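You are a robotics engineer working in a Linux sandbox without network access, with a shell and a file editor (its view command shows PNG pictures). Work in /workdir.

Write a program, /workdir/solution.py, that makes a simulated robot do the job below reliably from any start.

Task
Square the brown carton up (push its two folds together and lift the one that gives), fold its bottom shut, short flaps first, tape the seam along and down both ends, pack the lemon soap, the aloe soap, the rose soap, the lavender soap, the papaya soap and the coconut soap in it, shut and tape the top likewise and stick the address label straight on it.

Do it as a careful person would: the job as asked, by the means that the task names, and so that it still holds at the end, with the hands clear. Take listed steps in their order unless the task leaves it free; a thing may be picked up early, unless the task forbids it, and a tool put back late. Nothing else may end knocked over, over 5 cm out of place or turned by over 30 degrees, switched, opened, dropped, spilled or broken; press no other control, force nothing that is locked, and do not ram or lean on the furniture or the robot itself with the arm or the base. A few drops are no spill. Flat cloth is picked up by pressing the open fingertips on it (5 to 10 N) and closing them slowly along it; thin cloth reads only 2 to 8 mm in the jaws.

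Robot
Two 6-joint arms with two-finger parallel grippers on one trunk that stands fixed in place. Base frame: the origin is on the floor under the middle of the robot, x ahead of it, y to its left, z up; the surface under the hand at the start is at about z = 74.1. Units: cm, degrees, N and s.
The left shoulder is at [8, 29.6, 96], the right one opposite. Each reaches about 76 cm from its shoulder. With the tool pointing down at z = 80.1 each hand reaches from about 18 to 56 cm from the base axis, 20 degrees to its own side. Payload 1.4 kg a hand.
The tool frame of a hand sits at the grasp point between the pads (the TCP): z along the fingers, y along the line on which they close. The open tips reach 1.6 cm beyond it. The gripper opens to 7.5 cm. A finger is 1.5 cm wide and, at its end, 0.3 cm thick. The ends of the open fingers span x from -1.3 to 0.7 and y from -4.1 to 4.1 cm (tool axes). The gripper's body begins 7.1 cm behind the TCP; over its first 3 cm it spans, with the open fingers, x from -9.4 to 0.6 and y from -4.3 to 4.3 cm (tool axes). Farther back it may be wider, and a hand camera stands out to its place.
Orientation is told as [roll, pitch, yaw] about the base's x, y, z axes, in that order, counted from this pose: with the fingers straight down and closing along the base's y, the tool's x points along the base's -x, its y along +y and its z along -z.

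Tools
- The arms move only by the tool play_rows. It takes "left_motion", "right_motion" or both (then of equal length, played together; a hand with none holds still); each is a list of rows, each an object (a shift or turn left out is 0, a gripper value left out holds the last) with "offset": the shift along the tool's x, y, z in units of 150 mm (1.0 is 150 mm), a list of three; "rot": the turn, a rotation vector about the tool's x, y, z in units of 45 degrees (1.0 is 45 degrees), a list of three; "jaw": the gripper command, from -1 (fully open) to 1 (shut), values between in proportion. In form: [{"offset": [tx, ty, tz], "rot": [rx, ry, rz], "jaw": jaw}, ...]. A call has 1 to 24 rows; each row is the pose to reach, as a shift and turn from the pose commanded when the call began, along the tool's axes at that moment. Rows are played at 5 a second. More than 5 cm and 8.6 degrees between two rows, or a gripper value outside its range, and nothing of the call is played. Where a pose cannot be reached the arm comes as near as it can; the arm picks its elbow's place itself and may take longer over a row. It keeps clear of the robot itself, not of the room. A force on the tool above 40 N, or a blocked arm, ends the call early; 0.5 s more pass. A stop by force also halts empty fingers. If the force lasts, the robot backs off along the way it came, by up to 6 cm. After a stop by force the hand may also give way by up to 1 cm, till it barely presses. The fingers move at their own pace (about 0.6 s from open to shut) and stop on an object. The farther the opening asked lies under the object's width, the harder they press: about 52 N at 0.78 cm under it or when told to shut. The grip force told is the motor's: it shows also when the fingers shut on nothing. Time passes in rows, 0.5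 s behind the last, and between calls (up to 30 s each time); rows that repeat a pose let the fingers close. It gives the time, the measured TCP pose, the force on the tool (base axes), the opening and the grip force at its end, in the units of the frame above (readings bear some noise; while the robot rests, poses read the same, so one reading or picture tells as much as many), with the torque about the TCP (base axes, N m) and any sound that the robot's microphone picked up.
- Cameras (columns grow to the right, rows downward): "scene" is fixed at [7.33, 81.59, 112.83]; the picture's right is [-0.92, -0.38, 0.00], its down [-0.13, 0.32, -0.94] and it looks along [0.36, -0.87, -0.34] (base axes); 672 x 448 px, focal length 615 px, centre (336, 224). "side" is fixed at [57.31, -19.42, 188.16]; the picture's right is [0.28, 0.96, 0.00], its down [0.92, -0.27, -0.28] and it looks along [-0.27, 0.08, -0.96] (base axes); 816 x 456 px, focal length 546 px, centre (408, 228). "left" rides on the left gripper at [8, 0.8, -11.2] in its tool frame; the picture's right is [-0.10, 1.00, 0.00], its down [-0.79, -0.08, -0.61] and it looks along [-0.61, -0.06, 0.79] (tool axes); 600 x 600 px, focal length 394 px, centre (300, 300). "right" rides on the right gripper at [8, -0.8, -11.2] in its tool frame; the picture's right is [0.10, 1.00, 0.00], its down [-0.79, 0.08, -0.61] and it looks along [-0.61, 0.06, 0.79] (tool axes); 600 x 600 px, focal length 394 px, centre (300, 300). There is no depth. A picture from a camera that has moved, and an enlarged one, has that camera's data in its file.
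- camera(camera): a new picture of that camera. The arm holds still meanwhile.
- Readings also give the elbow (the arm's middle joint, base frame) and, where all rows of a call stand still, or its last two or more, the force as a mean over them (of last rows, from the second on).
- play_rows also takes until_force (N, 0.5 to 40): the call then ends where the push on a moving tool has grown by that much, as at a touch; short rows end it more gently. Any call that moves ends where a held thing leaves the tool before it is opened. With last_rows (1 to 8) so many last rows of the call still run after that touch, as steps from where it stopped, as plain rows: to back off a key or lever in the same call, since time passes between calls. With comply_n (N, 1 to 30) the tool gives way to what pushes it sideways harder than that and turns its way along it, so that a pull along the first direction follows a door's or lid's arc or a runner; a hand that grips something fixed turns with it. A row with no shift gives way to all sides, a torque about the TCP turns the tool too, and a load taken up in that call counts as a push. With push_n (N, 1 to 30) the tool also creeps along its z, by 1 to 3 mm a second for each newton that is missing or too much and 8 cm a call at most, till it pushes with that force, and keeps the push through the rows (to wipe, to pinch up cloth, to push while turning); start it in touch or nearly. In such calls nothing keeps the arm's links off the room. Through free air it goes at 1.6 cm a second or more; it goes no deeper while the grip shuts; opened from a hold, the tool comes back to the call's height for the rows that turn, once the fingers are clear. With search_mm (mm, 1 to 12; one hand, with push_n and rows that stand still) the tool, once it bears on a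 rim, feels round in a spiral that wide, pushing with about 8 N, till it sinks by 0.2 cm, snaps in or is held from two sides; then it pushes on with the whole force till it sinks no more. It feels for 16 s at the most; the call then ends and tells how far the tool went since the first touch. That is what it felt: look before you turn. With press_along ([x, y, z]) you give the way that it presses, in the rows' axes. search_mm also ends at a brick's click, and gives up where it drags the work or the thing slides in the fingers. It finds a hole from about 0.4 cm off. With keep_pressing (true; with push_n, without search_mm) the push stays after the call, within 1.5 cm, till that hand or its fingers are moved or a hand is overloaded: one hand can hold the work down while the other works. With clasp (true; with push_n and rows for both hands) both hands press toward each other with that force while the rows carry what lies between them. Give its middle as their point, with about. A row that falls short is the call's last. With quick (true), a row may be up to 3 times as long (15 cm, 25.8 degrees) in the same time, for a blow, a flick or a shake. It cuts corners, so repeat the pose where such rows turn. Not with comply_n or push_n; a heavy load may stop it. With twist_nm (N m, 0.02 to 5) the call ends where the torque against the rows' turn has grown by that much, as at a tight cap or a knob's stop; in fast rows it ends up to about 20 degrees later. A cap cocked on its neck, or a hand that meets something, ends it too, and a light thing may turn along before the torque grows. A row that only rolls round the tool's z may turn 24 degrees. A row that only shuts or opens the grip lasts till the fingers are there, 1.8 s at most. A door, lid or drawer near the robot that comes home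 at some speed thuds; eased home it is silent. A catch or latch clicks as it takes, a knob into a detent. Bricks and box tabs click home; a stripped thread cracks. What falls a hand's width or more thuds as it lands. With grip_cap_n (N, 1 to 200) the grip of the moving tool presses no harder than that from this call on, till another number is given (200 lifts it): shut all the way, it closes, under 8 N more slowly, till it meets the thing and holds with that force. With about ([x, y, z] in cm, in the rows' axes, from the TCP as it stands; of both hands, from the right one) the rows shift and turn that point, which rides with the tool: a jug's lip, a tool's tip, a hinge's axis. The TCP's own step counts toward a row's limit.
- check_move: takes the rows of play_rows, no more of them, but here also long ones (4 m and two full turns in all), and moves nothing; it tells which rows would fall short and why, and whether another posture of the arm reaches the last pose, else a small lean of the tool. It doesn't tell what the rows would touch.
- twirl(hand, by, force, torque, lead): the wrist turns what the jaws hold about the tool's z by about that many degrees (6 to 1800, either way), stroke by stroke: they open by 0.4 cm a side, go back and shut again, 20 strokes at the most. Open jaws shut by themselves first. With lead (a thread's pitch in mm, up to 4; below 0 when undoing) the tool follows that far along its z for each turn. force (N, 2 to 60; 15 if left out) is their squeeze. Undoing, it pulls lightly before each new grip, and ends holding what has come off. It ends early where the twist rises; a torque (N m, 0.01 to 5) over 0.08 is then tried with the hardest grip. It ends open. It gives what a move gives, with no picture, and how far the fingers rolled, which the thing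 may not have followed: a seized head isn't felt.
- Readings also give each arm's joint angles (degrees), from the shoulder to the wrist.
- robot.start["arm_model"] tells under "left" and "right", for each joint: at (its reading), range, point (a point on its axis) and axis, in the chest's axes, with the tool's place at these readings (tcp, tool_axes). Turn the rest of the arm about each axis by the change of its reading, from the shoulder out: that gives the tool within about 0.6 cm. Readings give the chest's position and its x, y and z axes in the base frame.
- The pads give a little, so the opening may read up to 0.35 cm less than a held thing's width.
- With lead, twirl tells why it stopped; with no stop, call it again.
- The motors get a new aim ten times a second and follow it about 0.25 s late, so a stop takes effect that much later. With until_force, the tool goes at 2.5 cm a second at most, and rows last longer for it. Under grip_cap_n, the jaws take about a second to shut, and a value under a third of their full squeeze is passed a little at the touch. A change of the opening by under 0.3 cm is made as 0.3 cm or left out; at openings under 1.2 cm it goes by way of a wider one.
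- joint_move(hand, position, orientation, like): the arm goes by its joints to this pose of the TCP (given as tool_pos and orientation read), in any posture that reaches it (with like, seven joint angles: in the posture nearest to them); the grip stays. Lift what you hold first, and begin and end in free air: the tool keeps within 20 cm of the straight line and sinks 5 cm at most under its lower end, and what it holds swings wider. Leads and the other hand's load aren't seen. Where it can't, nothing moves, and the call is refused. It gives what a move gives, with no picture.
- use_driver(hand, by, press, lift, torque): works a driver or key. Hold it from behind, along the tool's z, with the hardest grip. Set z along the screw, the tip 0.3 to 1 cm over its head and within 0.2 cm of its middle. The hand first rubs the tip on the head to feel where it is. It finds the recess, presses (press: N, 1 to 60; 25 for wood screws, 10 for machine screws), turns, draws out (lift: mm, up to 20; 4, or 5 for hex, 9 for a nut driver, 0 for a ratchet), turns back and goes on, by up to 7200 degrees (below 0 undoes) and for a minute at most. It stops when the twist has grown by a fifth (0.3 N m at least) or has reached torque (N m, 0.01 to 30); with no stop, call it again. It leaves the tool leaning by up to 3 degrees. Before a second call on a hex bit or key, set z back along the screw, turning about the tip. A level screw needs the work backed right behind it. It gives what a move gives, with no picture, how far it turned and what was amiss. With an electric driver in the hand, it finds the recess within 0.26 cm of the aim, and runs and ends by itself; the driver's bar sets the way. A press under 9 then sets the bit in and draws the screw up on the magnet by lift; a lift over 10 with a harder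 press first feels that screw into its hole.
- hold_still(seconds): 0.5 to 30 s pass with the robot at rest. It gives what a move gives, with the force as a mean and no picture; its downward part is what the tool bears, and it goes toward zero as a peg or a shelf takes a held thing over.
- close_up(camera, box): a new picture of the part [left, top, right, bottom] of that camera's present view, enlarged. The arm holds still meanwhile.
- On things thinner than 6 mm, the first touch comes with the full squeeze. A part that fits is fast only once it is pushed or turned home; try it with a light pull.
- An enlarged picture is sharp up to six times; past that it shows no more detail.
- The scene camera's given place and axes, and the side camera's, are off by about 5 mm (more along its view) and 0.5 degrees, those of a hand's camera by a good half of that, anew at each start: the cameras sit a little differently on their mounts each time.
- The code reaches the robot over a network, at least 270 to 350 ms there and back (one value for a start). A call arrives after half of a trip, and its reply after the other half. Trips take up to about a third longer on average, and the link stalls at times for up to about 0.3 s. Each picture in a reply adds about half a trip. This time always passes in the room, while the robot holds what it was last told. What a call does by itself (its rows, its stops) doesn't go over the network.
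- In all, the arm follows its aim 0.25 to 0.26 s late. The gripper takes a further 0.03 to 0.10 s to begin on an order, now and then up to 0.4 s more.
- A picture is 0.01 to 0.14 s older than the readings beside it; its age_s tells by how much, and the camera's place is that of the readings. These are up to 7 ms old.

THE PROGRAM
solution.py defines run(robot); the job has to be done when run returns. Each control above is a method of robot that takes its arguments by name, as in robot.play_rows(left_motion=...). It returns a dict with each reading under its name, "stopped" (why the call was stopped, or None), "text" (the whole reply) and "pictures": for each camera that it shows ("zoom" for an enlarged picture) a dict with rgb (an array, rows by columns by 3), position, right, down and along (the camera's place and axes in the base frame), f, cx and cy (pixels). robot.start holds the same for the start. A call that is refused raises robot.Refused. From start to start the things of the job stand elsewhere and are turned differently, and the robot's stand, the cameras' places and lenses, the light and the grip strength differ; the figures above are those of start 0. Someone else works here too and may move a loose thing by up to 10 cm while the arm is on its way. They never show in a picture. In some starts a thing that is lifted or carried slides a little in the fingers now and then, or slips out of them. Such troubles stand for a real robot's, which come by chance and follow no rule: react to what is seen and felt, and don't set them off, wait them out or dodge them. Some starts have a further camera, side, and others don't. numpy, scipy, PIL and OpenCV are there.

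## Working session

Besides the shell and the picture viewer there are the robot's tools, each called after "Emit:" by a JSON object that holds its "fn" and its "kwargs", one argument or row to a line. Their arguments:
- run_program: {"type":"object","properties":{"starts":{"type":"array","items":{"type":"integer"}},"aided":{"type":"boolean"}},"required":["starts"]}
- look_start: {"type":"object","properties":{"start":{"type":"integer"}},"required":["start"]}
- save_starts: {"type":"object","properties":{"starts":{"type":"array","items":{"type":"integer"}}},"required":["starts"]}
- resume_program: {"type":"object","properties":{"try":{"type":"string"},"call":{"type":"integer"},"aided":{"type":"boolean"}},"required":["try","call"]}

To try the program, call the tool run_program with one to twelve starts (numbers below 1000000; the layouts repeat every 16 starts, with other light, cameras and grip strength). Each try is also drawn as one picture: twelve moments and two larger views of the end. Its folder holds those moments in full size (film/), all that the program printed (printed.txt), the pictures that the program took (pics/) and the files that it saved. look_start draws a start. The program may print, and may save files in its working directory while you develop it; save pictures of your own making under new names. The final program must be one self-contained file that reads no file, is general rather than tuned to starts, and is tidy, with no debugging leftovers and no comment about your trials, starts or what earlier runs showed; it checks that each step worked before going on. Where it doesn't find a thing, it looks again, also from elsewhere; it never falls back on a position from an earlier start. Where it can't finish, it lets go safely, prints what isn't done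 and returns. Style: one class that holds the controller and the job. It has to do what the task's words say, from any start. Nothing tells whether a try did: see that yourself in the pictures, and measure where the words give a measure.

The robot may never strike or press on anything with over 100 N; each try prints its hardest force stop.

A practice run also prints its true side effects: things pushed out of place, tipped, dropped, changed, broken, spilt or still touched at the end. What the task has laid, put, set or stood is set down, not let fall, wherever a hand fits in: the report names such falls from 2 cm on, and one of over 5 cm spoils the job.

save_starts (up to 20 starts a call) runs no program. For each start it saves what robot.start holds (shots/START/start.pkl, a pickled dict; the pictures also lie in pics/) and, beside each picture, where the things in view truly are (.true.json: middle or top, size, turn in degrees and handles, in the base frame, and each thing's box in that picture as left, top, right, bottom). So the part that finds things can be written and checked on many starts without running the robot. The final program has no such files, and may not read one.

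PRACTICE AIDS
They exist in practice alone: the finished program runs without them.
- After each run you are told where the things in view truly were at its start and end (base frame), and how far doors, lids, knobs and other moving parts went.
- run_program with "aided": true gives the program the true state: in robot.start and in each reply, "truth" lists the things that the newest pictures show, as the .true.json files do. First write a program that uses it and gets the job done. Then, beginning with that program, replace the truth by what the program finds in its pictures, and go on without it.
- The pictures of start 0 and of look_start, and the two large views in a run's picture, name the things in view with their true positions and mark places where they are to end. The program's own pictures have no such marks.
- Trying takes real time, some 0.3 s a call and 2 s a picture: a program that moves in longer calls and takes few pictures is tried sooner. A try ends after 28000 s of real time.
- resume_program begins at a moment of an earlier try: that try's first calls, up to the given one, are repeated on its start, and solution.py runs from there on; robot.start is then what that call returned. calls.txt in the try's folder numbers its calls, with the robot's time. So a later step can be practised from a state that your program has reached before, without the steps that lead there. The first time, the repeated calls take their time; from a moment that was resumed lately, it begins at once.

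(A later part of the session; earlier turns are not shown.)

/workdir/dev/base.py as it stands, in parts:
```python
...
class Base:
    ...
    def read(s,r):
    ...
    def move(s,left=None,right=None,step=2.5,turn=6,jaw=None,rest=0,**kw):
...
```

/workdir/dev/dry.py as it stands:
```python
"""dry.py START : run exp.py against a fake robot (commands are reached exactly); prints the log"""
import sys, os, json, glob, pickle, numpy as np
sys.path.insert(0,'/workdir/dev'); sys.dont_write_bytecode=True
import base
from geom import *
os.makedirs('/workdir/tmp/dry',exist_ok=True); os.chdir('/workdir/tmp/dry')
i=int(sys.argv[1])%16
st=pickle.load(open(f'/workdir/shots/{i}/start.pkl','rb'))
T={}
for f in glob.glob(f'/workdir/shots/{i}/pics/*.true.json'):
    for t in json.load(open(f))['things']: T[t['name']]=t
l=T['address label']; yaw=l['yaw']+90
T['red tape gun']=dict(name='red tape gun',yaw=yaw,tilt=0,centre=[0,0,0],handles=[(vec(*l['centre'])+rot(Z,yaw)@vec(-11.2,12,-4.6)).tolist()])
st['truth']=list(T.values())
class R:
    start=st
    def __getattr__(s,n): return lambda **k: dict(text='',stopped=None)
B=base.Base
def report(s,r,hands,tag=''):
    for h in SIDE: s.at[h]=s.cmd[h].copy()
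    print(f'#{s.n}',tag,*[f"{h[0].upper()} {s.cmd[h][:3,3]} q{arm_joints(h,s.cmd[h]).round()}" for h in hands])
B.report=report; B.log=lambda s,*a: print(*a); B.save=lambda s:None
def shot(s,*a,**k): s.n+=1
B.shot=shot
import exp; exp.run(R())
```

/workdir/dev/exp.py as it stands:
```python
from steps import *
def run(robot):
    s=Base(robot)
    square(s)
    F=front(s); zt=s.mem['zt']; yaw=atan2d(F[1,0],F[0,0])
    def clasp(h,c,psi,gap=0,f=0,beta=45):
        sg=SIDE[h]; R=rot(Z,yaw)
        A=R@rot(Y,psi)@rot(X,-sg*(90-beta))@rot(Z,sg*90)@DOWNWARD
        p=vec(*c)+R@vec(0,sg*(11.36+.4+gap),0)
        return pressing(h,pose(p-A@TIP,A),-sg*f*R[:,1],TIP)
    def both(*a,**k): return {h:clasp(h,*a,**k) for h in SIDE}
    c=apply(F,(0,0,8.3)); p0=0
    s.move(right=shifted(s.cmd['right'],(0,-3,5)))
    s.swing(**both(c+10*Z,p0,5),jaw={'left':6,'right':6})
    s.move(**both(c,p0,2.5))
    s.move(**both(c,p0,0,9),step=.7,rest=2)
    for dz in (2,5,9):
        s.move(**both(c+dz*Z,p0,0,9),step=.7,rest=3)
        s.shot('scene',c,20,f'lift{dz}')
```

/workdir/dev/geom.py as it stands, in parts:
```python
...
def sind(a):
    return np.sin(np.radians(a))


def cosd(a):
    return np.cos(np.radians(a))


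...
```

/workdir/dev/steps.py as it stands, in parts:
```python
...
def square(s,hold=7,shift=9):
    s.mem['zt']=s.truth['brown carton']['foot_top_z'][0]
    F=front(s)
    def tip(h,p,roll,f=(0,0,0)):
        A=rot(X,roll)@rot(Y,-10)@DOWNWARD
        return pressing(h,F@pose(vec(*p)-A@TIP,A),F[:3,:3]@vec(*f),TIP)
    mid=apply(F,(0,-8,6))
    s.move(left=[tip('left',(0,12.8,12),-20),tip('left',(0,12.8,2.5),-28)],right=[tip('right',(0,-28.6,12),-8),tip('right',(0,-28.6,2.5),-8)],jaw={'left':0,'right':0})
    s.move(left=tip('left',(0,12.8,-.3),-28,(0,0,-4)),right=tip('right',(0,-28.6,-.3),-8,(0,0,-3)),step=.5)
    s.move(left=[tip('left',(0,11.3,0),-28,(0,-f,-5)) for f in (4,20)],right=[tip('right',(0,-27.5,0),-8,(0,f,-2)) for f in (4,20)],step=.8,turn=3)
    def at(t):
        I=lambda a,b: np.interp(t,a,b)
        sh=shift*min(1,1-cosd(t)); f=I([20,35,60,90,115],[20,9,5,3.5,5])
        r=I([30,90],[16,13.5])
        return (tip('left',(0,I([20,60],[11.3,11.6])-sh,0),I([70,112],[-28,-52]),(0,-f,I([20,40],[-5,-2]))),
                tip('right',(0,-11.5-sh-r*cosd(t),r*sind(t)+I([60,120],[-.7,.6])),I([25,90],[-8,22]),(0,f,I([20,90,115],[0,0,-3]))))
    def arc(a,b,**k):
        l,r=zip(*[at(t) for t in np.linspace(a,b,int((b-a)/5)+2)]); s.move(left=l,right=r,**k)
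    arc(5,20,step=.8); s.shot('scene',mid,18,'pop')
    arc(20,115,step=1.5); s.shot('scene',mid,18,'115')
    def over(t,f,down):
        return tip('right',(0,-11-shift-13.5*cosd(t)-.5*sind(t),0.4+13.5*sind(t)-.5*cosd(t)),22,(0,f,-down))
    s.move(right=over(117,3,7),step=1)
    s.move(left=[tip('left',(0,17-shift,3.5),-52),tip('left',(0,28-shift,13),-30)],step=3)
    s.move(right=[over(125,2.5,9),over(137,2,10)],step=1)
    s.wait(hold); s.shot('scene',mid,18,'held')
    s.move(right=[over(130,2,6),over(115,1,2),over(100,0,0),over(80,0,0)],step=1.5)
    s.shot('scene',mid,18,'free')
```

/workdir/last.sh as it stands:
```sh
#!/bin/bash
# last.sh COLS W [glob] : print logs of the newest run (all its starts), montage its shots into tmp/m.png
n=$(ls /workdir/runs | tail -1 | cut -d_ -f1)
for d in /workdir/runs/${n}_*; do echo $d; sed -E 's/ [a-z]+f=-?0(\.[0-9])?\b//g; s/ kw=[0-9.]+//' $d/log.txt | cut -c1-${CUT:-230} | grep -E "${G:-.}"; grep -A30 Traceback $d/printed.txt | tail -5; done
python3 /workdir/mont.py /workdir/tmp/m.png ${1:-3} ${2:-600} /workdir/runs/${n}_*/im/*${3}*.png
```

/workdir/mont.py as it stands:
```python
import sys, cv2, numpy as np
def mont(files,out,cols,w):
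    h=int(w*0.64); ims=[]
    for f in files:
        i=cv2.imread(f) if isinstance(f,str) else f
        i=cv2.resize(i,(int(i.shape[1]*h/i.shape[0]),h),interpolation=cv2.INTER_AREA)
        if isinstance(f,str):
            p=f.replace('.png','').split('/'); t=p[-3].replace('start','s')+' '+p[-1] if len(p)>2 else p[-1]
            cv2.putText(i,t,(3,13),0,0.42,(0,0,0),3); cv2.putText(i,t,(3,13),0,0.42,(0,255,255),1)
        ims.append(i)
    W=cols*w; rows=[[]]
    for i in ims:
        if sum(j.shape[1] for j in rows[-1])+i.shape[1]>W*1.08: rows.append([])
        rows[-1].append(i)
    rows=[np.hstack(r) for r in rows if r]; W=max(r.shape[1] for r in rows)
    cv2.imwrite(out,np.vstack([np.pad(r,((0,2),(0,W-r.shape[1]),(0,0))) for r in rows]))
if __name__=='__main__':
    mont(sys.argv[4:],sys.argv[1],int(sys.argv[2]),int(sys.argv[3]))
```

Emit:
{"fn": "run_program", "kwargs": {
  "starts": [9,6],
  "aided": true
}}

```text
start 9: the program ran to its end; ended at 58 s after 24 calls; force stops 1, the hardest at 49 N; side effects: none; picture: runs/028_start9/film.png
truly, at the start (base frame, cm): brown carton middle [39.3, -3.3, 74.2], turned -87.0 degrees; lemon soap middle [47.9, 20.5, 76.7], turned 42.0 degrees; brown carton inside top [34.9, -3.5, 82.4], turned -87.0 degrees; aloe soap middle [54.1, 26.2, 76.7], turned 42.0 degrees; rose soap middle [40.7, 28.4, 76.7], turned 42.0 degrees; lavender soap middle [46.9, 34.0, 76.7], turned 42.0 degrees; papaya soap middle [33.5, 36.3, 76.7], turned 42.0 degrees; coconut soap middle [39.7, 41.9, 76.7], turned 42.0 degrees; address label middle [46.0, -53.9, 82.6], turned -87.0 degrees; brown carton left bottom flap middle [30.4, -0.7, 74.9], turned to 0.0 degrees (shut 90.0, open 0.0); brown carton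 front bottom flap middle [30.2, -3.7, 74.2], turned to 0.0 degrees (shut 90.0, open 0.0); soap board middle [44.2, 30.8, 74.6], turned 42.0 degrees; brown carton left wall middle [39.2, -0.2, 74.9], turned to 2.0 degrees (shut 90.0, open 0.0); brown carton back bottom flap middle [31.1, -19.7, 75.2], turned to 0.0 degrees (shut 90.0, open 0.0); brown carton left top flap middle [47.9, 0.2, 74.9], turned to 0.0 degrees (shut 90.0, open 0.0); brown carton back wall middle [40.2, -19.2, 75.2], turned to 178.0 degrees (shut 90.0, open 0.0)
truly, at the end (base frame, cm): brown carton middle [37.9, 2.6, 74.5], turned -93.0 degrees; lemon soap middle [47.9, 20.5, 76.7], turned 42.0 degrees; brown carton inside top [33.4, 2.6, 82.7], turned -93.0 degrees; aloe soap middle [54.1, 26.2, 76.7], turned 42.0 degrees; rose soap middle [40.7, 28.4, 76.7], turned 42.0 degrees; lavender soap middle [46.9, 34.1, 76.7], turned 42.0 degrees; papaya soap middle [33.5, 36.3, 76.7], turned 42.0 degrees; coconut soap middle [39.7, 41.9, 76.7], turned 42.0 degrees; address label middle [46.0, -53.9, 82.6], turned -87.0 degrees; brown carton back wall middle [37.2, -12.1, 81.1], turned to 155.6 degrees (shut 90.0, open 0.0); brown carton back bottom flap middle [28.0, -11.7, 81.1], turned to 0.2 degrees (shut 90.0, open 0.0); brown carton back top flap middle [46.3, -12.6, 81.1], turned to 0.1 degrees (shut 90.0, open 0.0); brown carton left wall middle [38.1, 6.3, 78.3], turned to 24.4 degrees (shut 90.0, open 0.0); brown carton left bottom flap middle [29.3, 6.7, 78.3], turned to 0.1 degrees (shut 90.0, open 0.0); brown carton right wall middle [37.0, -15.8, 77.3], turned to 24.4 degrees (shut 90.0, open 0.0); brown carton left top flap middle [46.8, 5.9, 78.3], turned to -0.6 degrees (shut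 90.0, open 0.0)
truly, parts that move: brown carton left bottom flap turns from 90 (shut) to 0 (open) degrees: 0 at the start, 0 to 0.1 on the way, 0.1 at the end; brown carton front bottom flap turns from 90 (shut) to 0 (open) degrees: 0 at the start, 0 to 1.2 on the way, 1.2 at the end; brown carton left wall turns from 90 (shut) to 0 (open) degrees: 2 at the start, 2 to 82.9 on the way, 24.4 at the end; brown carton back bottom flap turns from 90 (shut) to 0 (open) degrees: 0 at the start, 0 to 0.2 on the way, 0.2 at the end; brown carton left top flap turns from 90 (shut) to 0 (open) degrees: 0 at the start, -0.6 to 0 on the way, -0.6 at the end; brown carton back wall turns from 90 (shut) to 0 (open) degrees: 178 at the start, 97.1 to 178 on the way, 155.6 at the end; brown carton right wall turns from 90 (shut) to 0 (open) degrees: 2 at the start, 2 to 82.9 on the way, 24.4 at the end; brown carton right bottom flap turns from 90 (shut) to 0 (open) degrees: -0 at the start, -0.1 to -0 on the way, -0.1 at the end

start 6: the program crashed; ended at 43 s after 15 calls; force stops 1, the hardest at 46 N; side effects: none; picture: runs/028_start6/film.png
truly, at the start (base frame, cm): brown carton middle [42.0, -5.1, 75.4], turned -78.0 degrees; lemon soap middle [45.6, 21.0, 77.9], turned 19.0 degrees; brown carton inside top [37.7, -6.1, 83.6], turned -78.0 degrees; aloe soap middle [54.0, 23.9, 77.9], turned 19.0 degrees; rose soap middle [42.4, 30.3, 77.9], turned 19.0 degrees; lavender soap middle [50.8, 33.2, 77.9], turned 19.0 degrees; papaya soap middle [39.2, 39.6, 77.9], turned 19.0 degrees; coconut soap middle [47.6, 42.5, 77.9], turned 19.0 degrees; address label middle [51.4, -56.1, 83.9], turned -80.0 degrees; brown carton left bottom flap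 middle [32.9, -4.0, 76.1], turned to 0.0 degrees (shut 90.0, open 0.0); brown carton front bottom flap middle [33.1, -7.1, 75.4], turned to 0.0 degrees (shut 90.0, open 0.0); brown carton left wall middle [41.4, -2.2, 76.1], turned to 2.0 degrees (shut 90.0, open 0.0); brown carton back bottom flap middle [36.5, -22.7, 76.4], turned to 0.0 degrees (shut 90.0, open 0.0); brown carton left top flap middle [50.0, -0.4, 76.1], turned to 0.0 degrees (shut 90.0, open 0.0); brown carton front top flap middle [51.0, -3.2, 75.4], turned to 0.0 degrees (shut 90.0, open 0.0); brown carton back wall middle [45.4, -20.8, 76.4], turned to 178.0 degrees (shut 90.0, open 0.0)
truly, at the end (base frame, cm): lemon soap middle [45.6, 21.0, 77.9], turned 19.0 degrees; brown carton inside top [38.8, -8.3, 83.6], turned -76.0 degrees; aloe soap middle [54.0, 23.9, 77.9], turned 19.0 degrees; rose soap middle [42.4, 30.3, 77.9], turned 19.0 degrees; lavender soap middle [50.8, 33.2, 77.9], turned 19.0 degrees; papaya soap middle [39.2, 39.6, 77.9], turned 19.0 degrees; coconut soap middle [47.6, 42.5, 77.9], turned 19.0 degrees; address label middle [51.4, -56.1, 83.9], turned -80.0 degrees; brown carton right wall middle [47.9, -25.6, 75.7], turned to 2.0 degrees (shut 90.0, open 0.0); red tape gun middle [47.2, -42.7, 79.2], turned 10.0 degrees; brown carton back wall middle [47.1, -22.7, 76.4], turned to 178.0 degrees (shut 90.0, open 0.0); brown carton right bottom flap middle [39.4, -27.8, 75.7], turned to -0.1 degrees (shut 90.0, open 0.0); brown carton back bottom flap middle [38.3, -24.9, 76.3], turned to 0.5 degrees (shut 90.0, open 0.0); brown carton left wall middle [42.4, -4.3, 76.1], turned to 2.0 degrees (shut 90.0, open 0.0); brown carton right top flap middle [56.3, -23.4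, 75.7], turned to -0.1 degrees (shut 90.0, open 0.0); soap board middle [46.8, 31.2, 75.8], turned 19.0 degrees
truly, parts that move: brown carton left bottom flap turns from 90 (shut) to 0 (open) degrees: 0 at the start, 0 to 0.3 on the way, 0.3 at the end; brown carton front bottom flap turns from 90 (shut) to 0 (open) degrees: 0 at the start, 0 to 0.2 on the way, 0.1 at the end; brown carton left wall turns from 90 (shut) to 0 (open) degrees: 2 at the start, 2 to 2 on the way, 2 at the end; brown carton back bottom flap turns from 90 (shut) to 0 (open) degrees: 0 at the start, 0 to 0.5 on the way, 0.5 at the end; brown carton left top flap turns from 90 (shut) to 0 (open) degrees: 0 at the start, 0 to 0.2 on the way, 0.2 at the end; brown carton front top flap turns from 90 (shut) to 0 (open) degrees: 0 at the start, 0 to 0.2 on the way, 0.1 at the end; brown carton back wall turns from 90 (shut) to 0 (open) degrees: 178 at the start, 178 to 178 on the way, 178 at the end; brown carton right wall turns from 90 (shut) to 0 (open) degrees: 2 at the start, 2 to 2 on the way, 2 at the end
Traceback (most recent call last):
  File "solution.py", line 5, in run
    exp.run(robot)
    ~~~~~~~^^^^^^^
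  File "/workdir/dev/exp.py", line 14, in run
    s.swing(**both(c+10*Z,p0,5),jaw={'left':6,'right':6})
    ~~~~~~~^^^^^^^^^^^^^^^^^^^^^^^^^^^^^^^^^^^^^^^^^^^^^^
  File "/workdir/dev/base.py", line 94, in swing
    return s.play({h:p[1:] for h,p in paths.items()},jaw,**kw)
           ~~~~~~^^^^^^^^^^^^^^^^^^^^^^^^^^^^^^^^^^^^^^^^^^^^^
  File "/workdir/dev/base.py", line 55, in play
    if m<-0.5: raise RuntimeError('unreachable')
               ^^^^^^^^^^^^^^^^^^^^^^^^^^^^^^^^^
RuntimeError: unreachable
```

```bash
cd /workdir && ./last.sh 5 400
```

```text
/workdir/runs/028_start6
#1 t=5.5  | L [38.8  8.  79.7] e[ 0.2 -0.   0.6] a0.9 F[-0.3 -1.   0.6] w0.0 | R [ 47.8 -32.9  79.8] e[0.4 0.1 0.6] a0.8 F[0.5 0.  1.3] w0.0
#2 t=8.2  | L [38.   8.3 76.8] e[ 0.5 -0.7  1.9] a2.5 F[-1.6  3.3  7.8] w0.0 | R [ 47.2 -32.8  76.9] e[0.5 0.  1.3] a1.3 F[-2.  -0.3  4.5] w0.0
#3 t=12.6  | L [38.8  5.2 77.4] e[-2.2  6.4 -4.6] a17.4 F[-5.7 15.6  4.4] w0.0 | R [ 46.8 -31.   76.9] e[ 4.3 -9.   1.1] a21.1 F[  5.1 -18.6   5. ] w0.0
#4 t=15.5  | L [38.8  5.2 77.4] e[-2.3  7.  -4.7] a17.7 F[-5.4 17.8  4.2] w0.0 | R [ 46.9 -30.6  81. ] e[ 3.8 -9.  -0.1] a20.1 F[  5.6 -17.5   1.7] w0.0
#5 shot scene pop: C[42.0, -5.0, 76.6] yaw-78.0 tilt6 G[47.2, -42.7, 79.2] yaw10.0 tilt0 lw=2 rw=2
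#6 t=20.8  | L [38.5  5.5 77. ] e[0. 0. 0.] a0.0 F[-0.5  1.4  1.6] w0.0 | R [ 47.7 -29.5  90.5] e[0. 0. 0.] a0.0 F[-0.1  0.2 -0.1] w0.0 stopped in row 20 (left hand): the force on the tool passed its limit at 46 N (the readings ar
#7 shot scene 115: C[42.5, -5.1, 75.4] yaw-76.0 tilt0 lw=2 rw=2
#8 t=24.5  | R [ 43.1 -18.9  87.9] e[-0.2  0.4  0.4] a1.4 F[1.  0.  0.1] w0.0
#9 t=27.4  | L [37.  13.6 88.5] e[-0.3 -0.5 -1. ] a1.3 F[-1.1 -0.5 -0.4] w0.0
#10 t=29.2  | R [ 42.  -15.8  85. ] e[-0.2  0.7  1. ] a2.3 F[ 1.2 -0.8  0.5] w0.0
#11 t=37.1 wait | L [37.  13.7 88.5] e[-0.4 -0.5 -1. ] a1.3 F[-0.1 -0.2 -0.6] w0.0 | R [ 41.9 -15.8  84.9] e[-0.2  0.7  1. ] a2.2 F[ 0.3 -0.1  0.4] w0.0
#12 shot scene held: C[43.1, -7.2, 75.4] yaw-76.0 tilt0 lw=2 rw=2
#13 t=40.8  | R [ 45.7 -27.4  90.5] e[-0.6  0.7  0.2] a1.5 F[-1.6  0.8  0.5] w0.0
#14 shot scene free: C[43.1, -7.2, 75.4] yaw-76.0 tilt0 G[47.2, -42.7, 79.2] yaw10.0 tilt0 lw=2 rw=2
#15 t=42.8  | R [ 45.8 -30.5  95.2] e[-0.5  0.6  0. ] a1.4 F[-3.9  1.1 -0.8] w0.0
  !! margin left -5.3 [ 10.9   5.8 126.2  25.1  50.1 123.3]
           ~~~~~~^^^^^^^^^^^^^^^^^^^^^^^^^^^^^^^^^^^^^^^^^^^^^
  File "/workdir/dev/base.py", line 55, in play
    if m<-0.5: raise RuntimeError('unreachable')
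               ^^^^^^^^^^^^^^^^^^^^^^^^^^^^^^^^^
RuntimeError: unreachable
/workdir/runs/028_start9
#1 t=4.5  | L [38.2 10.1 78.2] e[ 0.2 -0.1  0.4] a0.7 F[ 0.4 -0.8  0.8] w0.0 | R [ 40.7 -31.4  78.5] e[0.5 0.3 0.5] a1.0 F[ 0.1 -0.1  0.8] w0.0
#2 t=7.2  | L [37.3 10.4 75.4] e[ 0.2 -0.6  1.5] a1.5 F[-3.   3.1 10.1] w0.0 | R [ 40.1 -31.4  75.7] e[0.5 0.2 1. ] a0.9 F[-0.5  0.4  6.3] w0.0
#3 t=10.9  | L [37.2  8.  75.7] e[-0.9  6.5 -3.6] a16.9 F[-2.5 16.9  5.2] w0.0 | R [ 40.1 -29.9  75.7] e[ 1.3 -8.6  0.2] a19.9 F[  0.2 -18.2   2.6] w0.0
#4 t=13.8  | L [37.4  7.9 75.7] e[-0.9  7.  -3.7] a17.1 F[-2.3 20.1  5.3] w0.0 | R [ 40.1 -29.3  80.2] e[ 0.8 -8.3 -0.4] a19.2 F[  0.9 -16.6   3.2] w0.0
#5 shot scene pop: C[39.4, -3.5, 74.2] yaw-87.0 tilt0 G[43.6, -40.0, 78.0] yaw3.0 tilt0 lw=18.2 rw=18.2
#6 t=19.1  | L [37.9  7.2 75.6] e[0. 0. 0.] a0.0 F[ 0.  -0.2  0.5] w0.0 | R [ 39.7 -24.8  88.8] e[0. 0. 0.] a0.0 F[ 0.9 -1.6  0.8] w0.0 stopped in row 20 (left hand): the force on the tool passed its limit at 49 N (the readings ar
#7 shot scene 115: C[39.6, -4.7, 74.4] yaw-88.0 tilt1 lw=57.9 rw=57.9
#8 t=22.1  | R [ 38.7 -18.2  87.4] e[ 0.4 -0.3  0.7] a1.1 F[ 0.2 -2.5  0.5] w0.0
#9 t=25.0  | L [37.2 16.  87.6] e[-0.5 -0.4 -0.8] a1.9 F[-0.6 -0.4 -0.1] w0.0 heard: thud
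#10 t=26.9  | R [ 37.8 -15.   83.9] e[0.3 0.1 0.8] a1.5 F[ 0.3 -0.9  0.9] w0.0
#11 t=34.7 wait | L [37.2 16.  87.6] e[-0.5 -0.4 -0.8] a1.9 F[-0.  -0.2 -0.6] w0.0 | R [ 37.8 -15.   83.9] e[0.3 0.2 0.8] a1.5 F[-0.  -1.5  1.1] w0.0
#12 shot scene held: C[37.9, 2.5, 74.4] yaw-93.0 tilt1 lw=68.6 rw=68.6
#13 t=38.5  | R [ 39.7 -26.2  89. ] e[-0.3  0.5  0. ] a0.9 F[-1.7  0.4 -0.2] w0.0
#14 shot scene free: C[37.9, 2.5, 74.5] yaw-93.0 tilt2 lw=29.2 rw=29.2
#15 t=40.6  | R [ 39.6 -29.3  93.3] e[-0.4  0.4 -0.7] a1.7 F[-0.6  1.  -0.8] w0.0
#16 t=44.1  | L [38.4 20.  93.2] e[-0.4 -0.2 -0.4] a1.2 F[-1.2 -1.6  0.7] w5.99 | R [ 37.1 -15.1  93.7] e[0.2 0.1 0. ] a0.8 F[ 1.1 -0.2  0.2] w6.02
#17 t=46.0  | L [38.9 17.7 83.6] e[ 0.2  0.  -0.1] a1.4 F[-0.6  0.3  1.3] w5.99 | R [ 37.5 -12.4  84.4] e[0.4 0.2 0.8] a1.0 F[-0.3 -0.3  0.9] w6.02
#18 t=48.7  | L [37.5 13.2 84.4] e[-0.3 -0.  -0.6] a0.8 F[0.2 0.4 0. ] w5.99 | R [36.7 -8.  85.7] e[-0.2  0.3  0.4] a0.5 F[-0.8 -0.2  0.3] w6.02
#19 t=50.7  | L [37.4 13.2 86. ] e[-0.4 -0.  -0.9] a0.7 F[ 0.2  0.4 -0.4] w5.99 | R [36.6 -8.  87.1] e[-0.3  0.3 -0.2] a1.0 F[ 0.1 -0.  -0.8] w6.02
#20 shot scene lift2: C[37.9, 2.6, 74.5] yaw-93.0 tilt2 lw=24.4 rw=24.4
#21 t=53.7  | L [37.4 13.2 89.1] e[-0.4  0.  -0.9] a0.9 F[ 0.1  0.2 -0.6] w5.99 | R [36.6 -8.1 90. ] e[-0.3  0.2 -0.3] a0.9 F[-0.4 -0.  -0.7] w6.02
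#22 shot scene lift5: C[37.9, 2.6, 74.5] yaw-93.0 tilt2 lw=24.4 rw=24.4
#23 t=57.0  | L [37.5 13.3 93.1] e[-0.4  0.1 -0.9] a1.1 F[ 0.1 -0.1 -0.6] w5.99 | R [36.6 -8.1 93.9] e[-0.2  0.2 -0.4] a0.9 F[-0.3 -0.2 -0.6] w6.02
#24 shot scene lift9: C[37.9, 2.6, 74.5] yaw-93.0 tilt2 lw=24.4 rw=24.4
```

View /workdir/tmp/m.png

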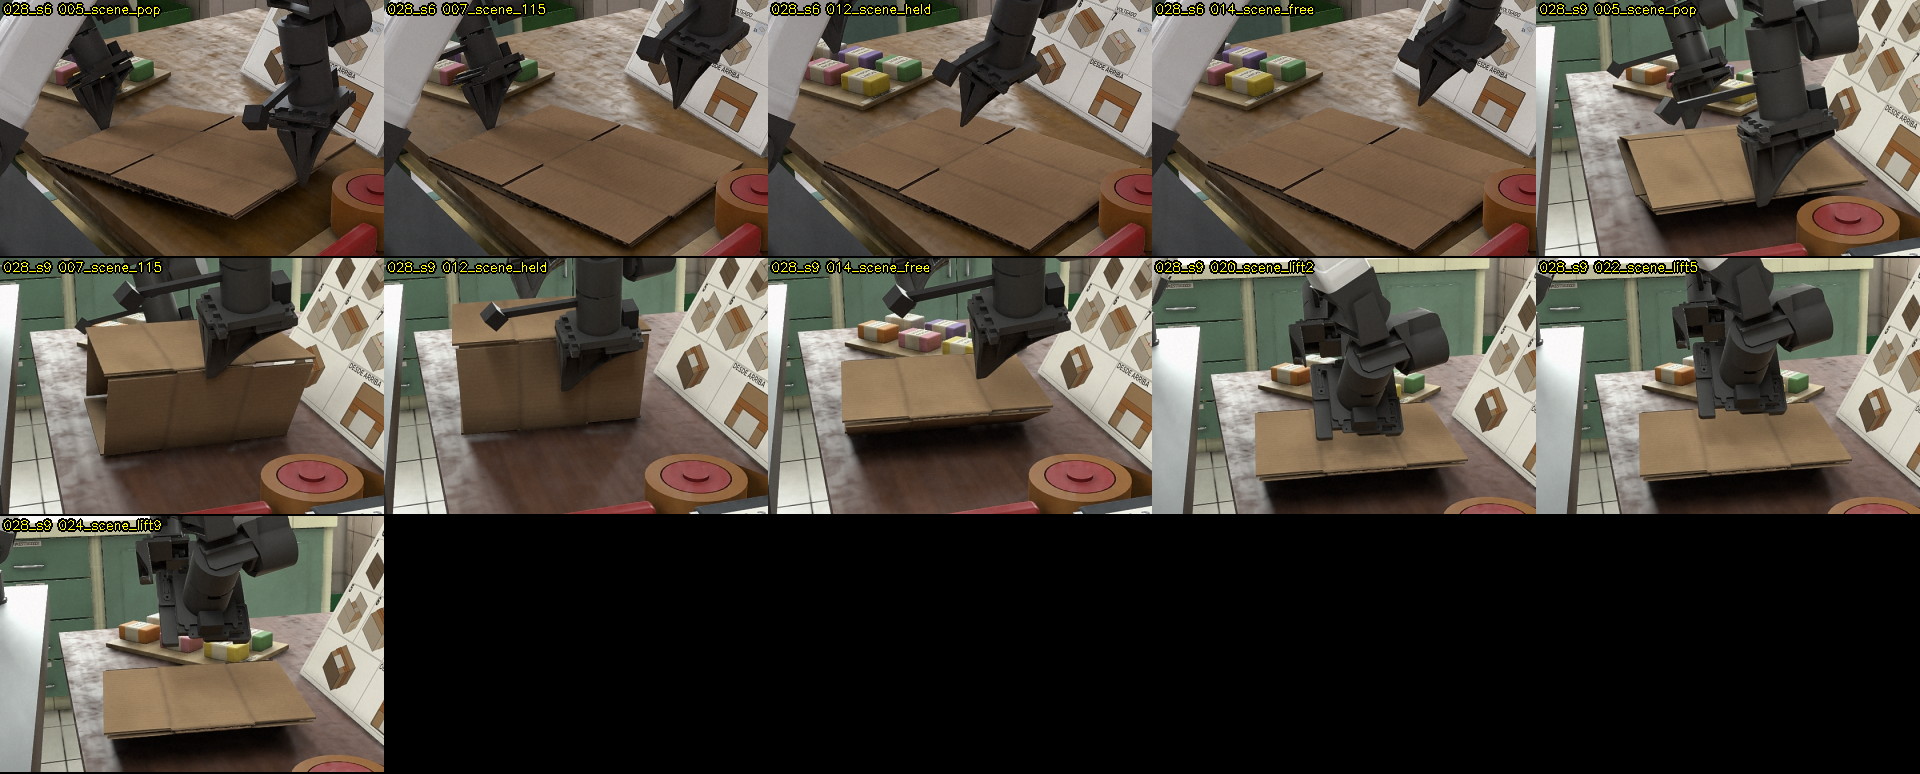

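```bash
cd /workdir && python3 - <<'EOF'
import re
p='dev/steps.py'; t=open(p).read()
a=t.index("    s.move(left=[tip('left',(0,11.3,0),-28"); b=t.index("    def over(")
t=t[:a]+'''    s.move(left=[tip('left',(0,11.3,0),-28,(0,-f,-6)) for f in (4,24)],right=[tip('right',(0,-27.5,0),-8,(0,f,-2)) for f in (4,24)],step=.8,turn=3)
    s.move(right=[tip('right',(0,-27.3,3),r,(0,24,0)) for r in (-12,10,-8)],step=.8,turn=2.5)
    def at(t):
        I=lambda a,b: np.interp(t,a,b)
        sh=I([50,95],[0,shift]); f=I([15,35,50,90,115],[24,9,5,3.5,5])
        r=I([45,90],[16,13.5])
        return (tip('left',(0,I([20,60,115],[11.3,11.4,12.2])-sh,I([35,50],[0,1.2])),I([70,112],[-28,-52]),(0,-f,I([20,45],[-6,0]))),
                tip('right',(0,-11.5-sh-r*cosd(t),r*sind(t)+I([60,120],[-.7,.6])),I([25,90],[-8,22]),(0,f,I([20,90,115],[0,0,-3]))))
    def arc(a,b,**k):
        l,r=zip(*[at(t) for t in np.linspace(a,b,int((b-a)/5)+2)]); s.move(left=l,right=r,**k)
    s.shot('scene',mid,18,'pop')
    arc(12,115,step=1.5); s.shot('scene',mid,18,'115')
'''+t[b:]
open(p,'w').write(t)
EOF
sed -i 's/rot(Z,sg\*90)@DOWNWARD/rot(Z,sg*90)@DOWNWARD/; s/yaw=atan2d(F\[1,0\],F\[0,0\])/yaw=min(atan2d(F[1,0],F[0,0]),4)/' dev/exp.py; sed -i 's/p0=0/p0=-10/' dev/exp.py; for i in 9 6 0; do python3 dev/dry.py $i 2>&1| grep -E "margin|Error"; done
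```

```text
(no output)
```

Emit:
{"fn": "run_program", "kwargs": {
  "starts": [9,0],
  "aided": true
}}

```text
start 9: the program crashed; ended at 52 s after 19 calls; force stops 1, the hardest at 40 N; side effects: none; picture: runs/029_start9/film.png
truly, at the start (base frame, cm): brown carton middle [39.3, -3.3, 74.2], turned -87.0 degrees; lemon soap middle [47.9, 20.5, 76.7], turned 42.0 degrees; brown carton inside top [34.9, -3.5, 82.4], turned -87.0 degrees; aloe soap middle [54.1, 26.2, 76.7], turned 42.0 degrees; rose soap middle [40.7, 28.4, 76.7], turned 42.0 degrees; lavender soap middle [46.9, 34.0, 76.7], turned 42.0 degrees; papaya soap middle [33.5, 36.3, 76.7], turned 42.0 degrees; coconut soap middle [39.7, 41.9, 76.7], turned 42.0 degrees; address label middle [46.0, -53.9, 82.6], turned -87.0 degrees; brown carton left bottom flap middle [30.4, -0.7, 74.9], turned to 0.0 degrees (shut 90.0, open 0.0); brown carton front bottom flap middle [30.2, -3.7, 74.2], turned to 0.0 degrees (shut 90.0, open 0.0); soap board middle [44.2, 30.8, 74.6], turned 42.0 degrees; brown carton left wall middle [39.2, -0.2, 74.9], turned to 2.0 degrees (shut 90.0, open 0.0); brown carton back bottom flap middle [31.1, -19.7, 75.2], turned to 0.0 degrees (shut 90.0, open 0.0); brown carton left top flap middle [47.9, 0.2, 74.9], turned to 0.0 degrees (shut 90.0, open 0.0); brown carton back wall middle [40.2, -19.2, 75.2], turned to 178.0 degrees (shut 90.0, open 0.0)
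truly, at the end (base frame, cm): brown carton middle [39.5, -10.4, 74.2], turned -88.0 degrees; lemon soap middle [47.9, 20.5, 76.7], turned 42.0 degrees; brown carton inside top [35.1, -10.6, 82.4], turned -88.0 degrees; aloe soap middle [54.1, 26.2, 76.7], turned 42.0 degrees; rose soap middle [40.7, 28.4, 76.7], turned 42.0 degrees; lavender soap middle [46.9, 34.0, 76.7], turned 42.0 degrees; papaya soap middle [33.5, 36.3, 76.7], turned 42.0 degrees; coconut soap middle [39.7, 41.9, 76.7], turned 42.0 degrees; address label middle [46.0, -53.9, 82.6], turned -87.0 degrees; brown carton right wall middle [39.9, -21.5, 82.4], turned to 90.5 degrees (shut 90.0, open 0.0); brown carton left wall middle [39.1, 0.9, 82.4], turned to 90.5 degrees (shut 90.0, open 0.0); brown carton left bottom flap middle [30.4, 0.6, 82.4], turned to -0.0 degrees (shut 90.0, open 0.0); brown carton right top flap middle [48.7, -21.2, 82.4], turned to -0.0 degrees (shut 90.0, open 0.0); brown carton right bottom flap middle [31.2, -21.8, 82.4], turned to -0.0 degrees (shut 90.0, open 0.0); brown carton left top flap middle [47.9, 1.2, 82.4], turned to -0.0 degrees (shut 90.0, open 0.0); red tape gun middle [43.6, -40.0, 78.0], turned 3.0 degrees
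truly, parts that move: brown carton left bottom flap turns from 90 (shut) to 0 (open) degrees: 0 at the start, 0 to 0 on the way, -0 at the end; brown carton front bottom flap turns from 90 (shut) to 0 (open) degrees: 0 at the start, 0 to 0.3 on the way, 0.3 at the end; brown carton left wall turns from 90 (shut) to 0 (open) degrees: 2 at the start, 2 to 134.2 on the way, 90.5 at the end; brown carton back bottom flap turns from 90 (shut) to 0 (open) degrees: 0 at the start, 0 to 0 on the way, 0 at the end; brown carton left top flap turns from 90 (shut) to 0 (open) degrees: 0 at the start, 0 to 0 on the way, -0 at the end; brown carton back wall turns from 90 (shut) to 0 (open) degrees: 178 at the start, 58.3 to 178 on the way, 89.5 at the end; brown carton right wall turns from 90 (shut) to 0 (open) degrees: 2 at the start, 2 to 134.2 on the way, 90.5 at the end; brown carton right bottom flap turns from 90 (shut) to 0 (open) degrees: -0 at the start, -0 to -0 on the way, -0 at the end
Traceback (most recent call last):
  File "solution.py", line 5, in run
    exp.run(robot)
    ~~~~~~~^^^^^^^
  File "/workdir/dev/exp.py", line 16, in run
    s.move(**both(c,p0,0,9),step=.7,rest=2)
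    ~~~~~~^^^^^^^^^^^^^^^^^^^^^^^^^^^^^^^^^
  File "/workdir/dev/base.py", line 84, in move
    return s.play(paths,jaw,**kw)
           ~~~~~~^^^^^^^^^^^^^^^^
  File "/workdir/dev/base.py", line 55, in play
    if m<-0.5: raise RuntimeError('unreachable')
               ^^^^^^^^^^^^^^^^^^^^^^^^^^^^^^^^^
RuntimeError: unreachable

start 0: the program ran to its end; ended at 59 s after 24 calls; force stops 0; side effects: none; picture: runs/029_start0/film.png
truly, at the start (base frame, cm): brown carton middle [34.5, -7.9, 74.3], turned -96.0 degrees; lemon soap middle [43.6, 34.5, 76.6], turned 170.0 degrees; brown carton inside top [30.0, -7.5, 82.4], turned -96.0 degrees; aloe soap middle [35.3, 36.0, 76.6], turned 170.0 degrees; rose soap middle [41.8, 24.1, 76.6], turned 170.0 degrees; lavender soap middle [33.5, 25.5, 76.6], turned 170.0 degrees; papaya soap middle [40.0, 13.7, 76.6], turned 170.0 degrees; coconut soap middle [31.7, 15.1, 76.6], turned 170.0 degrees; address label middle [43.1, -58.7, 82.7], turned -84.0 degrees; soap board middle [37.7, 25.4, 74.6], turned 170.0 degrees; brown carton left bottom flap middle [26.1, -4.1, 74.9], turned to 0.0 degrees (shut 90.0, open 0.0); brown carton front bottom flap middle [25.4, -7.0, 74.3], turned to 0.0 degrees (shut 90.0, open 0.0); brown carton left wall middle [34.8, -5.0, 74.9], turned to 2.0 degrees (shut 90.0, open 0.0); brown carton left top flap middle [43.5, -5.9, 74.9], turned to 0.0 degrees (shut 90.0, open 0.0); brown carton back bottom flap middle [23.7, -22.9, 75.2], turned to 0.0 degrees (shut 90.0, open 0.0); brown carton front top flap middle [43.5, -8.9, 74.3], turned to 0.0 degrees (shut 90.0, open 0.0)
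truly, at the end (base frame, cm): brown carton middle [38.5, -3.0, 74.3], turned -109.0 degrees; lemon soap middle [43.6, 34.5, 76.6], turned 170.0 degrees; brown carton inside top [34.3, -1.6, 82.4], turned -109.0 degrees; aloe soap middle [35.3, 36.0, 76.6], turned 170.0 degrees; rose soap middle [41.8, 24.1, 76.6], turned 170.0 degrees; lavender soap middle [33.5, 25.6, 76.6], turned 170.0 degrees; papaya soap middle [39.9, 13.7, 76.6], turned 170.0 degrees; coconut soap middle [31.7, 15.2, 76.6], turned 170.0 degrees; address label middle [43.1, -58.7, 82.7], turned -84.0 degrees; brown carton back wall middle [34.0, -16.2, 82.5], turned to 150.6 degrees (shut 90.0, open 0.0); brown carton back bottom flap middle [25.3, -13.2, 82.5], turned to 0.0 degrees (shut 90.0, open 0.0); brown carton left wall middle [39.9, 0.9, 78.6], turned to 29.4 degrees (shut 90.0, open 0.0); brown carton left bottom flap middle [31.6, 3.7, 78.5], turned to 1.4 degrees (shut 90.0, open 0.0); brown carton back top flap middle [42.6, -19.2, 82.5], turned to 0.0 degrees (shut 90.0, open 0.0); brown carton right wall middle [32.6, -20.1, 78.2], turned to 29.4 degrees (shut 90.0, open 0.0); brown carton right bottom flap middle [24.3, -17.3, 78.2], turned to -0.0 degrees (shut 90.0, open 0.0)
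truly, parts that move: brown carton left bottom flap turns from 90 (shut) to 0 (open) degrees: 0 at the start, 0 to 1.5 on the way, 1.4 at the end; brown carton front bottom flap turns from 90 (shut) to 0 (open) degrees: 0 at the start, 0 to 0 on the way, 0 at the end; brown carton left wall turns from 90 (shut) to 0 (open) degrees: 2 at the start, 2 to 117.5 on the way, 29.4 at the end; brown carton left top flap turns from 90 (shut) to 0 (open) degrees: 0 at the start, 0 to 0 on the way, -0 at the end; brown carton back bottom flap turns from 90 (shut) to 0 (open) degrees: 0 at the start, 0 to 0 on the way, 0 at the end; brown carton front top flap turns from 90 (shut) to 0 (open) degrees: 0 at the start, 0 to 0 on the way, 0 at the end; brown carton back wall turns from 90 (shut) to 0 (open) degrees: 178 at the start, 62.5 to 178 on the way, 150.6 at the end; brown carton back top flap turns from 90 (shut) to 0 (open) degrees: 0 at the start, 0 to 0 on the way, 0 at the end
```

```bash
cd /workdir && CUT=170 ./last.sh 5 400
```

```text
/workdir/runs/029_start0
#1 t=4.5  | L [35.7  5.3 78.5] e[ 0.3 -0.3  0.6] a0.7 F[ 0.1 -0.7 -0.2] w0.0 | R [ 31.3 -35.8  78.5] e[0.3 0.3 0.4] a0.4 F[-0.4 -0.4  0.4] w0.0
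#2 t=7.1  | L [34.9  5.9 75.7] e[ 0.4 -0.7  1.7] a2.3 F[-0.2  2.8  8.7] w0.0 | R [ 30.8 -35.9  75.6] e[ 0.3 -0.   0.6] a0.6 F[-1.1  1.   6.3] w0.0
#3 t=11.4  | L [34.3  3.1 76. ] e[ 0.8  7.3 -4.1] a19.4 F[ 0.9 22.7  5.3] w0.0 | R [ 31.4 -34.   75.6] e[ 0.1 -8.7 -0.5] a23.1 F[ -1.7 -21.2   1.8] w0.0
#4 t=16.9  | R [ 33.4 -33.6  79.2] e[ 1.8 -8.3 -0.1] a21.1 F[ -1.3 -22.4   4.8] w0.0
#5 shot scene pop: C[34.9, -7.4, 74.3] yaw-92.0 tilt0 G[40.0, -45.0, 78.1] yaw6.0 tilt0 lw=15.4
#6 t=22.8  | L [34.3 -4.5 76.9] e[ 0.1  0.4 -0.6] a2.5 F[-0.5  1.  -0.8] w0.0 | R [ 32.2 -22.1  88.6] e[ 0.2 -0.4  0.3] a1.2 F[-0.7 -1.7  1.3] w0.0
#7 shot scene 115: C[33.4, -16.0, 75.4] yaw-102.0 tilt4 lw=117.2 rw=117.2
#8 t=24.6  | R [ 31.8 -22.5  87.7] e[ 0.4 -0.1  0.5] a1.2 F[-0.7 -1.7  0.4] w0.0
#9 t=27.0  | L [35.6 11.6 87.8] e[-0.4 -0.2 -0.6] a1.4 F[-0.7 -0.4 -1.1] w0.0
#10 t=29.0  | R [ 31.  -19.6  84.1] e[-0.  -0.1  0.3] a0.5 F[-1.4  0.   1. ] w0.0
#11 t=36.8 wait | L [35.5 11.6 87.8] e[-0.5 -0.2 -0.6] a1.4 F[-0.1 -0.2 -0.6] w0.0 | R [ 31.  -19.6  84. ] e[-0.1 -0.1  0.3] a0.4 F[-0.  -0.6  0.3] w0.0
#12 shot scene held: C[35.3, -6.6, 74.3] yaw-103.0 tilt0 lw=83.2 rw=83.2
#13 t=40.5  | R [ 31.4 -31.1  89.1] e[-0.1  0.  -0. ] a0.6 F[-0.9  0.  -0.1] w0.0
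#14 shot scene free: C[35.4, -6.6, 74.3] yaw-103.0 tilt0 lw=57 rw=57
#15 t=42.5  | R [ 31.3 -34.1  93.8] e[-0.1  0.  -0.3] a0.8 F[-0.9  0.8  0.2] w0.0
#16 t=45.8  | L [38.8 10.7 93.5] e[-0.3 -0.  -0.2] a1.1 F[-0.5 -0.1  0.1] w5.97 | R [ 31.3 -23.9  93.5] e[ 0.1 -0.1 -0.2] a0.8 F[ 0.6 -1.5  0.1] w5.97
#17 t=47.6  | L [38.8  8.4 84.2] e[0.2 0.1 0.5] a1.0 F[0.  0.3 0.7] w5.97 | R [ 32.  -21.6  83.9] e[ 0.2 -0.3  0.2] a0.6 F[ 0.6 -0.8  1. ] w5.97
#18 t=50.4  | L [36.8  4.  85.1] e[ 0.2  0.2 -0.1] a0.9 F[ 0.5 -0.1  0.1] w5.97 | R [ 32.3 -18.   84.8] e[ 0.2 -0.5 -0.4] a1.7 F[-0.4 -4.   1.4] w5.97
#19 t=52.5  | L [36.5  4.2 86.3] e[-0.2  0.3 -0.8] a1.2 F[ 0.1  0.  -0.7] w5.97 | R [ 31.9 -17.6  86.6] e[-0.2 -0.2 -0.6] a1.1 F[-0.2 -0.1 -0.7] w5.97
#20 shot scene lift2: C[38.5, -3.0, 74.3] yaw-109.0 tilt0 lbf=1.4 lw=29.4 rw=29.4
#21 t=55.5  | L [36.5  4.2 89.3] e[-0.2  0.3 -0.8] a1.1 F[-0.3  0.  -0.7] w5.97 | R [ 32.  -17.6  89.6] e[-0.1 -0.2 -0.6] a1.0 F[ 0.3 -0.  -0.8] w5.97
#22 shot scene lift5: C[38.5, -3.0, 74.3] yaw-109.0 tilt0 lbf=1.4 lw=29.4 rw=29.4
#23 t=58.7  | L [36.5  4.  93.2] e[-0.1  0.2 -1. ] a1.1 F[ 0.   0.1 -0.7] w5.97 | R [ 32.  -17.7  93.5] e[-0.1 -0.2 -0.6] a1.0 F[-0.2 -0.  -0.9] w5.97
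#24 shot scene lift9: C[38.5, -3.0, 74.3] yaw-109.0 tilt0 lbf=1.4 lw=29.4 rw=29.4
/workdir/runs/029_start9
#1 t=4.5  | L [38.3 10.  78.3] e[ 0.3 -0.1  0.5] a0.8 F[-0.1 -0.6  0.8] w0.0 | R [ 40.6 -31.4  78.5] e[0.4 0.3 0.5] a1.0 F[ 0.5 -0.1  1. ] w0.0
#2 t=7.2  | L [37.3 10.5 75.4] e[ 0.3 -0.6  1.5] a1.9 F[-3.2  3.   9. ] w0.0 | R [ 40.  -31.4  75.7] e[0.4 0.1 1. ] a1.0 F[0.  0.5 4.8] w0.0
#3 t=9.3  | L [37.5  9.2 75.8] e[0. 0. 0.] a0.0 F[-0.2 -1.  -0.4] w0.0 | R [ 40.  -30.7  75.8] e[0. 0. 0.] a0.0 F[-0.4 -0.4 -0.5] w0.0 stopped in row 6 (left hand): the f
#4 t=14.9  | R [ 39.  -27.2  78.9] e[ 2.  -6.9 -1.8] a18.2 F[ -0.2 -16.3   2.1] w0.0
#5 t=17.6  | R [ 40.  -26.8  78.3] e[ 1.2 -7.4 -0.9] a15.9 F[  3.5 -18.2   0.6] w0.0
#6 shot scene pop: C[39.5, -0.4, 74.9] yaw-87.0 tilt4 lw=2 rw=2
#7 t=24.0  | L [38.   3.5 76.1] e[-0.7  2.1 -1.5] a5.9 F[-1.4  2.2 -0.2] w0.0 | R [ 39.8 -22.7  89.5] e[ 0.3 -0.7  0.1] a1.6 F[ 0.2 -2.2  1.6] w0.0
#8 t=26.3  | L [38.5  0.6 76.4] e[-0.  1. -1.] a3.8 F[ 0.3  2.3 -0.2] w0.0 | R [ 39.  -17.6  88.6] e[ 0.2 -0.6  0.5] a0.9 F[ 0.4 -1.   0.3] w0.0
#9 shot scene 115: C[39.8, -11.9, 75.3] yaw-89.0 tilt3 lw=120.8 rw=120.8
#10 t=28.1  | R [ 38.8 -17.9  87.5] e[ 0.4 -0.   0.9] a1.8 F[-0.1 -1.1  1.5] w0.0
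#11 t=30.6  | L [37.3 16.3 87.7] e[-0.4 -0.1 -0.6] a1.3 F[ 0.8 -0.9 -1.5] w0.0
#12 t=32.5  | R [ 38.1 -14.9  84. ] e[0.6 0.2 1. ] a2.4 F[ 1.2 -0.7  1.3] w0.0
#13 t=40.4 wait | L [37.4 16.3 87.7] e[-0.3 -0.1 -0.6] a1.3 F[ 0.  -0.3 -0.6] w0.0 | R [ 38.1 -14.9  84. ] e[0.6 0.2 1. ] a2.5 F[ 0.3 -0.5  1.6] w0.0
#14 shot scene held: C[39.4, -10.8, 74.2] yaw-88.0 tilt0 lw=134.2 rw=134.2
#15 t=44.2  | R [ 39.8 -26.5  89. ] e[-0.2  0.2  0. ] a0.6 F[-0.6 -0.2 -0.3] w0.0
#16 shot scene free: C[39.5, -10.4, 74.2] yaw-88.0 tilt0 G[43.6, -40.0, 78.0] yaw3.0 tilt0 lw=90.5 rw=90.5
#17 t=46.2  | R [ 39.8 -29.6  93.4] e[-0.2  0.1 -0.6] a1.4 F[-0.2  1.2 -0.7] w0.0
#18 t=49.5  | L [38.8  7.6 93. ] e[ 0.2  0.3 -0.6] a1.9 F[ 1.5 -0.2 -0.3] w6.02 | R [ 40.1 -28.1  93.8] e[ 0.2 -0.   0.2] a1.5 F[-0.4 -0.2  0.4] w6.02
#19 t=51.4  | L [38.9  5.  84. ] e[0.2 0.3 0.4] a0.4 F[1.1 1.  1.6] w6.02 | R [ 40.  -25.8  83.9] e[ 0.2 -0.2  0.3] a0.7 F[ 0.  -0.9  0.3] w6.02
  !! margin left -2.7 [ 24.8  29.  127.7 -11.9  49.4 120.7]
           ~~~~~~^^^^^^^^^^^^^^^^
  File "/workdir/dev/base.py", line 55, in play
    if m<-0.5: raise RuntimeError('unreachable')
               ^^^^^^^^^^^^^^^^^^^^^^^^^^^^^^^^^
RuntimeError: unreachable
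```

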